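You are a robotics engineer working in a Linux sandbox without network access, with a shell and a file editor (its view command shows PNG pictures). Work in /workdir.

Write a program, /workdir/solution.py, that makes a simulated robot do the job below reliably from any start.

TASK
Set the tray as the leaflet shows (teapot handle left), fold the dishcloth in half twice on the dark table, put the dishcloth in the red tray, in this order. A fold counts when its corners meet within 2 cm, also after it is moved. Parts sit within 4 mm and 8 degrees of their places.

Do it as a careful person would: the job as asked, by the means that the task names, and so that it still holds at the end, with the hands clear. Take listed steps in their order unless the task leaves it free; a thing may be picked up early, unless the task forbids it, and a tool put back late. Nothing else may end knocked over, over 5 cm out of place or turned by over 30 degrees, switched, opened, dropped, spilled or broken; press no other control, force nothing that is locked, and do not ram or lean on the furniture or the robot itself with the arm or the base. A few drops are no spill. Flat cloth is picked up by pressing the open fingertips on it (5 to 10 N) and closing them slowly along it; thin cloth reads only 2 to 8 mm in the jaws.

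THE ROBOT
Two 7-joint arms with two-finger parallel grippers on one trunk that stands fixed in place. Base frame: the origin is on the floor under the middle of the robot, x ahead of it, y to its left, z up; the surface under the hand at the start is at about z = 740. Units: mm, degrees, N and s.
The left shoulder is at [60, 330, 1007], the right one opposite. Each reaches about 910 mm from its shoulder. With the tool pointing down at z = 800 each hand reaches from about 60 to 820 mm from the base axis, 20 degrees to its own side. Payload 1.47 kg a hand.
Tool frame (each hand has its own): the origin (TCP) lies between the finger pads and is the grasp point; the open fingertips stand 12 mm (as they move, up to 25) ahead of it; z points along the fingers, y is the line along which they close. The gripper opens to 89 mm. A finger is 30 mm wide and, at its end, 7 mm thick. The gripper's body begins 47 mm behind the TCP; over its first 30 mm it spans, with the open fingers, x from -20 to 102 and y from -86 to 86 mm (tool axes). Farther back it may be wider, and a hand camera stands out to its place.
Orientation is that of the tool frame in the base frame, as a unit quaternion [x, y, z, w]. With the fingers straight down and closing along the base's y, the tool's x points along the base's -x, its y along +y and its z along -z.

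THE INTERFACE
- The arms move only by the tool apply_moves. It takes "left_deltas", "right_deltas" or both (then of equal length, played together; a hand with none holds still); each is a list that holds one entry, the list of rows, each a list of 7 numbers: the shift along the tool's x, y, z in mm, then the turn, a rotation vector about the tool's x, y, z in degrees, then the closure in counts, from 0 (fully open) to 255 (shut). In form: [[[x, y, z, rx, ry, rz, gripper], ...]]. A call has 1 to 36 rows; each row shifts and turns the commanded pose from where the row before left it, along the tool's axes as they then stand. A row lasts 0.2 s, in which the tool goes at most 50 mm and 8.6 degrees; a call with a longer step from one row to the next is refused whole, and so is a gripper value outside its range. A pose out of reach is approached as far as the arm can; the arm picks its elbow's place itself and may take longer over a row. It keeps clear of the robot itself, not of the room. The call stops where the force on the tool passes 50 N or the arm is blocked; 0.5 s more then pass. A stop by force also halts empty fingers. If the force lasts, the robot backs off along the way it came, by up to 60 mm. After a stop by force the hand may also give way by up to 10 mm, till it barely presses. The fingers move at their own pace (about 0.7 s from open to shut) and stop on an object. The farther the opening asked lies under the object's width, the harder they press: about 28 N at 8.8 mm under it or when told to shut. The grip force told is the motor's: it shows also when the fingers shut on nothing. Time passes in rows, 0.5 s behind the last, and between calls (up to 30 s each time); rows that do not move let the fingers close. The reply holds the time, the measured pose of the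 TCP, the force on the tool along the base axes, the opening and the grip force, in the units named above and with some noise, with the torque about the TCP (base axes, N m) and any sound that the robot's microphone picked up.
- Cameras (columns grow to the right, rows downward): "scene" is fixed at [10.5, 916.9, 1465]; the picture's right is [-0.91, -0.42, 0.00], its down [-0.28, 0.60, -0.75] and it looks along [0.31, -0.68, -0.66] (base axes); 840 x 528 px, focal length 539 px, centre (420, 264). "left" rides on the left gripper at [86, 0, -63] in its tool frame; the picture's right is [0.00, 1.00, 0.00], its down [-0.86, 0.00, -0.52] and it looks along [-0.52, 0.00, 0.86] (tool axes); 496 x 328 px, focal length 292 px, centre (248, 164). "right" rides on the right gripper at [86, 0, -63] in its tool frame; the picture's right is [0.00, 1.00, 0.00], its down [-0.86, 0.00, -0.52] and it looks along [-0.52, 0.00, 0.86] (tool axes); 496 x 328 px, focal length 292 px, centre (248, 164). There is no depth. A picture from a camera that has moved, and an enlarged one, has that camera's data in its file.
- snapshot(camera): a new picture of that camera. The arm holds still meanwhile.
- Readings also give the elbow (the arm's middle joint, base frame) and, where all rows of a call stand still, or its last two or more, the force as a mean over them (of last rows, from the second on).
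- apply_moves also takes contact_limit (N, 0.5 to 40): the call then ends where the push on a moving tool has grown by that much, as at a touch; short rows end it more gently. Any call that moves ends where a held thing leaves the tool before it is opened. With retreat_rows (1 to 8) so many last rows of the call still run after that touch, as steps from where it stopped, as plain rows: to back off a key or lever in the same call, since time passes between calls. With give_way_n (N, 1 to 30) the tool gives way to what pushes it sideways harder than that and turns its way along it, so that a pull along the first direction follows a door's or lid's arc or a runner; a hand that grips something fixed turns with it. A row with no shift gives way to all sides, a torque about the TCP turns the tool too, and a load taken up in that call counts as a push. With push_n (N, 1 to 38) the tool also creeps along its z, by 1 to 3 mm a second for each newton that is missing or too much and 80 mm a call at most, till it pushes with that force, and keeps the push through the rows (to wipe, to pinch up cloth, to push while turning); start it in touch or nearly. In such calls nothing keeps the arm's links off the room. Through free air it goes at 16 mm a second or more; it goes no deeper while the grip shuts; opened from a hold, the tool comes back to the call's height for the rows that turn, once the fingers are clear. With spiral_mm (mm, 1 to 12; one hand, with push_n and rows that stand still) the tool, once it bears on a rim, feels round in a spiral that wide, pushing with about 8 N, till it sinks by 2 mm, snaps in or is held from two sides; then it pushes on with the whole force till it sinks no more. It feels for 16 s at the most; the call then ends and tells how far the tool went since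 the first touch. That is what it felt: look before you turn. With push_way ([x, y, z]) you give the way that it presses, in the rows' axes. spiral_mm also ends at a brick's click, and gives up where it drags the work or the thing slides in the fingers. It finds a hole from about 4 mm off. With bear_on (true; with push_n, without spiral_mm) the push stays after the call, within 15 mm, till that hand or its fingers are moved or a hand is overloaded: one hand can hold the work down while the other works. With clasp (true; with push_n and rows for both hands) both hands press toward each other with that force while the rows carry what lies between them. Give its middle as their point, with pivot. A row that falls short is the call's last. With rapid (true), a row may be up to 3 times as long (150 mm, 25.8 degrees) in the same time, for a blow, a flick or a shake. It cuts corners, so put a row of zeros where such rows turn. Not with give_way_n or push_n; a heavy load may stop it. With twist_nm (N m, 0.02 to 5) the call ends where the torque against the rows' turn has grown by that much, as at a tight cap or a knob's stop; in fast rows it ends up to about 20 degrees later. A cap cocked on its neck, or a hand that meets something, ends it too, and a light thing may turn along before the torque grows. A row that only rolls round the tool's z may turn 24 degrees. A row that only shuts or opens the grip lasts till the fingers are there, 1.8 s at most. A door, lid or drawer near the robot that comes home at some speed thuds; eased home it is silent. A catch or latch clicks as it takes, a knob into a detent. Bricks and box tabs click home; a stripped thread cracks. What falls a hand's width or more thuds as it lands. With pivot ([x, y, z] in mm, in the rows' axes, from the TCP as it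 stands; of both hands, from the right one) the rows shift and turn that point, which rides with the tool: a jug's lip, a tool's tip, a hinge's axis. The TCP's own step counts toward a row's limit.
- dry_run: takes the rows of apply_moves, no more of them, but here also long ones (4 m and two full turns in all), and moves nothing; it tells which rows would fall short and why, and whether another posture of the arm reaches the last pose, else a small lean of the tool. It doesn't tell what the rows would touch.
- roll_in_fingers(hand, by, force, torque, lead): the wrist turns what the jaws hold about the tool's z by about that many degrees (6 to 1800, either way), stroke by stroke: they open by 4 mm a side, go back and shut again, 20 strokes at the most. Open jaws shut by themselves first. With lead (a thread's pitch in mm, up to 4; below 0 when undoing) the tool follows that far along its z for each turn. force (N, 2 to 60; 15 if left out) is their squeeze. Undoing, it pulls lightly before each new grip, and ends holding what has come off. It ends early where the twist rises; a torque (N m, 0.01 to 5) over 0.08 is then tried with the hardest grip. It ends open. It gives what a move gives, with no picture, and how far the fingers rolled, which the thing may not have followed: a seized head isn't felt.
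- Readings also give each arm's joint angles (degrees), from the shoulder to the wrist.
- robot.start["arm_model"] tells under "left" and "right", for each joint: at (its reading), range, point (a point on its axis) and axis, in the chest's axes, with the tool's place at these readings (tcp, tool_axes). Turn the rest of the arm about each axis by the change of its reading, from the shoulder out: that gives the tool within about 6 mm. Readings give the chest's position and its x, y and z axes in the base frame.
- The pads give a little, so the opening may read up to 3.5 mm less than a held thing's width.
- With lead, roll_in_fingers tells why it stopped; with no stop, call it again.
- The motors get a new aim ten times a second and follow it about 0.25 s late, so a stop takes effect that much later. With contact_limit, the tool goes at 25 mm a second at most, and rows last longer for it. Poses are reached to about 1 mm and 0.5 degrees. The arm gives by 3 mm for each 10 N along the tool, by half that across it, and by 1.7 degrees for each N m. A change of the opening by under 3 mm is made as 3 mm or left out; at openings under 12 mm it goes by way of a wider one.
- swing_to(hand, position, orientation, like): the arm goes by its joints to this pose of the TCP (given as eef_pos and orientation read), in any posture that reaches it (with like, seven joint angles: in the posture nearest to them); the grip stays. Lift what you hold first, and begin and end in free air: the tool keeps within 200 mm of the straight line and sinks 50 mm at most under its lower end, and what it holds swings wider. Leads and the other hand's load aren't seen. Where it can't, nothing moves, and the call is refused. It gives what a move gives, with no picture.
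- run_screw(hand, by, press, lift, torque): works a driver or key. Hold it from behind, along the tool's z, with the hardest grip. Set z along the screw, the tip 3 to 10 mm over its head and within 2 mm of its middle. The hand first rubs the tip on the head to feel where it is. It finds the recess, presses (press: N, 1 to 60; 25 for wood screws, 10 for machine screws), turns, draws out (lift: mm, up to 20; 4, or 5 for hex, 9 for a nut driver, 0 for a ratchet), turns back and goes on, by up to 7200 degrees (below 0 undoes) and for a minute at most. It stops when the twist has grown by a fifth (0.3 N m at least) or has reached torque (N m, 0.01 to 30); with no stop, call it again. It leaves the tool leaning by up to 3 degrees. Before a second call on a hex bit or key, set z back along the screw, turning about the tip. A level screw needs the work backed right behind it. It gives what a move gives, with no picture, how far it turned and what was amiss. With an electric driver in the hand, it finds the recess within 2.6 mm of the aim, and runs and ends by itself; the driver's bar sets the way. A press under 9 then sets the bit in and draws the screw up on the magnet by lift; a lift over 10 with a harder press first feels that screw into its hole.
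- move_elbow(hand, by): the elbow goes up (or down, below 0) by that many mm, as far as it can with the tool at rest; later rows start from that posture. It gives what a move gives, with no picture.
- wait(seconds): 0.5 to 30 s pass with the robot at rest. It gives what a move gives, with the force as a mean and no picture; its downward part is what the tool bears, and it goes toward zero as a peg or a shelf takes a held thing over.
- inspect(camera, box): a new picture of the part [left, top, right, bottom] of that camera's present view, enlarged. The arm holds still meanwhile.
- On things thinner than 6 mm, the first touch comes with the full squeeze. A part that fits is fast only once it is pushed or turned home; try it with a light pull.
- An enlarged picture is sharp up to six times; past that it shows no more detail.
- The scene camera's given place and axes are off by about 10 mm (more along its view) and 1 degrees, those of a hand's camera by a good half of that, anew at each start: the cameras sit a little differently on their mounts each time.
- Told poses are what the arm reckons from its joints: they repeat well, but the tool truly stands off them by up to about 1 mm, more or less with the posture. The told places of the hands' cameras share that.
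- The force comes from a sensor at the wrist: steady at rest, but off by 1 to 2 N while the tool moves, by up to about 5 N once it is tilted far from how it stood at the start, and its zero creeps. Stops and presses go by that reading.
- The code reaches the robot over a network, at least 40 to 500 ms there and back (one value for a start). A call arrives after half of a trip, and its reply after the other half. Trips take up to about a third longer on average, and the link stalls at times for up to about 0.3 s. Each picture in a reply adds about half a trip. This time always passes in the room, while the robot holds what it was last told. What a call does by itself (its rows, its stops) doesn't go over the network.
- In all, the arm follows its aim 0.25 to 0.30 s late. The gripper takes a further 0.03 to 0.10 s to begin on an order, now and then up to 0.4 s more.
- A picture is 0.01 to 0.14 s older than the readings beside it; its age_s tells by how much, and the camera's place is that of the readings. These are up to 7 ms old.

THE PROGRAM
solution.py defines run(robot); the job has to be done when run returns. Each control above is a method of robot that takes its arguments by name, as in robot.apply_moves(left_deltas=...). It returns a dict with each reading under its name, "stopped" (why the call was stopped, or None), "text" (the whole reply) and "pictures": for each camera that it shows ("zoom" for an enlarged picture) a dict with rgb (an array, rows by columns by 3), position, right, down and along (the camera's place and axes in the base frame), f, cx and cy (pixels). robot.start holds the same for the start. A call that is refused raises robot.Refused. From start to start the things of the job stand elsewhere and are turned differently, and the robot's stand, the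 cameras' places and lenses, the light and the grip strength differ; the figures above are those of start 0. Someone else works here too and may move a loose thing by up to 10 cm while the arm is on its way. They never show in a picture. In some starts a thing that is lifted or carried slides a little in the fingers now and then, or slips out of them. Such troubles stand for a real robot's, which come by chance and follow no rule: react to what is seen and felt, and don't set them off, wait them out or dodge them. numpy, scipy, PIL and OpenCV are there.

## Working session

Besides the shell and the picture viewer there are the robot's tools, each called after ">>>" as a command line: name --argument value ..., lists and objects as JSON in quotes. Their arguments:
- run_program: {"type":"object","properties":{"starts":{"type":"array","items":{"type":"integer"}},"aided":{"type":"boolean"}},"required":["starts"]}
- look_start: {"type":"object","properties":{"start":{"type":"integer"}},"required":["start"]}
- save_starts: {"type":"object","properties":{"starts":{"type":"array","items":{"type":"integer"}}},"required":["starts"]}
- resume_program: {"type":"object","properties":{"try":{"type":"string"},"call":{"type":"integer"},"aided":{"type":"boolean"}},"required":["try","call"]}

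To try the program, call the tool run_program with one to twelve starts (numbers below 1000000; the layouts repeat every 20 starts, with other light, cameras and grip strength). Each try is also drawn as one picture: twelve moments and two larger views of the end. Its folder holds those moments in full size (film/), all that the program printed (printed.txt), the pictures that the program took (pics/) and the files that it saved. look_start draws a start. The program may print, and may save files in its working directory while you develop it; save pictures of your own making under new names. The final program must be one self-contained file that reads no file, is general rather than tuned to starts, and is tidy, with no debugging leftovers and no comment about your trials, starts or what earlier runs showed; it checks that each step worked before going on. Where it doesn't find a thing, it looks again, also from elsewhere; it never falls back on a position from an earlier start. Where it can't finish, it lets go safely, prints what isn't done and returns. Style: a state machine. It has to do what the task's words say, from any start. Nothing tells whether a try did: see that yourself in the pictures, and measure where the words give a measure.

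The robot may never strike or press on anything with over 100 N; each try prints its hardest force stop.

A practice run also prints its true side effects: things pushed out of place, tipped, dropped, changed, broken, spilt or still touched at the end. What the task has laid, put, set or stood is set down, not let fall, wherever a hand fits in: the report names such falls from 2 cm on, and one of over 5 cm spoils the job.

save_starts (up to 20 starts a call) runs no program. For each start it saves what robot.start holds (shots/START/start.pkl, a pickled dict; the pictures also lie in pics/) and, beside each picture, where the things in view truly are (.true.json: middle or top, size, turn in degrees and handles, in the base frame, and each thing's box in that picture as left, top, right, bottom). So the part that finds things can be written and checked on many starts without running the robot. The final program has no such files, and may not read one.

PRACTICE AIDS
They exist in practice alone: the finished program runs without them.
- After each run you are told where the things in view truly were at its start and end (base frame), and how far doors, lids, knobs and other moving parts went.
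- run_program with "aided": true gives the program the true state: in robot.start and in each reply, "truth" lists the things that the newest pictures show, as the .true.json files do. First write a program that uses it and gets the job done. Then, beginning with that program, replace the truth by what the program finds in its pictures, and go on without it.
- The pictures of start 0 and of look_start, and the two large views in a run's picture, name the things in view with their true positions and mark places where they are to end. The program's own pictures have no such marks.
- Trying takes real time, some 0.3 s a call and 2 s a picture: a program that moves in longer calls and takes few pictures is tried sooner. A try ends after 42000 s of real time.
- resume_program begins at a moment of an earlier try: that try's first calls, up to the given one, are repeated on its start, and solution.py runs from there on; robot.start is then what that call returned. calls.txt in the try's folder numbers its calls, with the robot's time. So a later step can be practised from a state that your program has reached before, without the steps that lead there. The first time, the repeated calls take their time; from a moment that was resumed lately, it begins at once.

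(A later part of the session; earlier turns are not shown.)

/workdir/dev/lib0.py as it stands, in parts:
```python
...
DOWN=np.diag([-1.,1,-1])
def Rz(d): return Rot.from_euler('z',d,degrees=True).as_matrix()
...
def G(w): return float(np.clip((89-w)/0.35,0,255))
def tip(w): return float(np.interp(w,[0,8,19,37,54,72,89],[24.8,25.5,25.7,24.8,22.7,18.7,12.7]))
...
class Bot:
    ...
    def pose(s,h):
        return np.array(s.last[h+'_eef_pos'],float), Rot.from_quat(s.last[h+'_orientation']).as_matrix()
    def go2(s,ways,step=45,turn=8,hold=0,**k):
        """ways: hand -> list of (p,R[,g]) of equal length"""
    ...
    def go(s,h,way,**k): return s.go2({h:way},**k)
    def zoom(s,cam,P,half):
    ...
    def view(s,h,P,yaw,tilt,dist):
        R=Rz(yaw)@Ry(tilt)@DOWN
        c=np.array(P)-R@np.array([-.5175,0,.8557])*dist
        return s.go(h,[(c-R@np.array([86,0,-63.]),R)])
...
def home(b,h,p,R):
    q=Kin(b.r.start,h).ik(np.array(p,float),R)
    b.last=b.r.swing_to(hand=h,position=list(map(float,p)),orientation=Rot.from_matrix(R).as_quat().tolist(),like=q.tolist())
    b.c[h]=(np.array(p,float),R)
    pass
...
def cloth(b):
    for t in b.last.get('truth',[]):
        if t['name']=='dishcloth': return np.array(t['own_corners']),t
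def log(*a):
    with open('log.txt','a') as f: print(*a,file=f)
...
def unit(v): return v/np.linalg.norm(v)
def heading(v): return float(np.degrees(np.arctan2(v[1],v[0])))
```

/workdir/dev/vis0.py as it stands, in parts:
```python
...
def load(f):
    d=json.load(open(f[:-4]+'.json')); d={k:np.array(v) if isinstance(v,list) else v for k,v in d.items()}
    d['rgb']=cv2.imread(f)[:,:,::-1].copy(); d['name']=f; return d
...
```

View /workdir/dev/a.png

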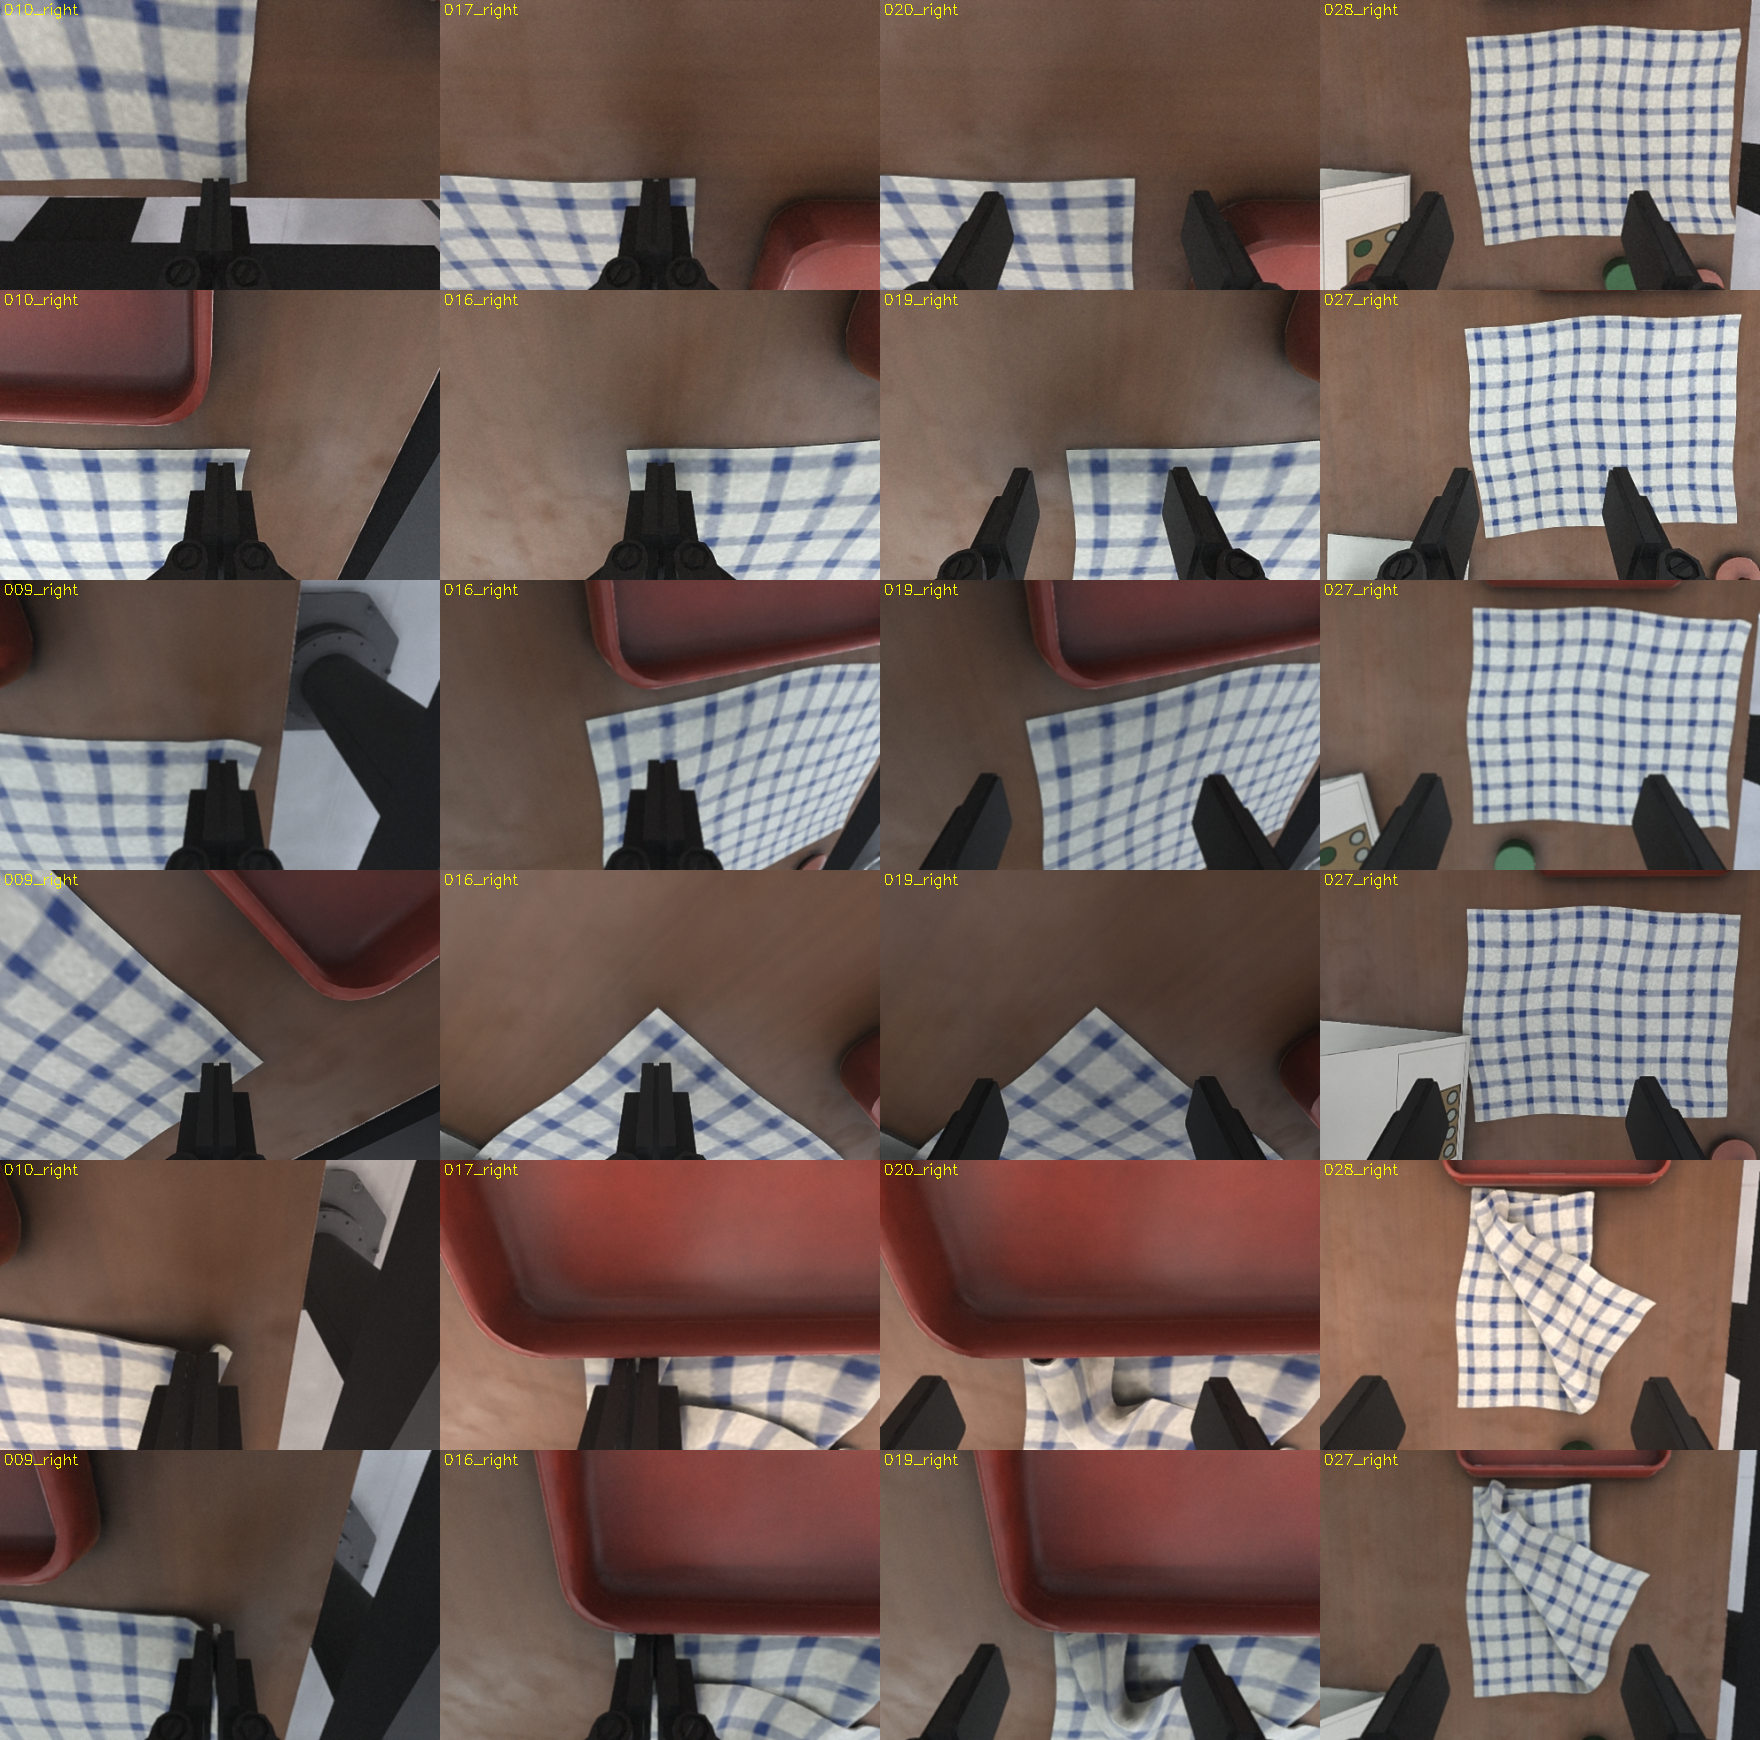

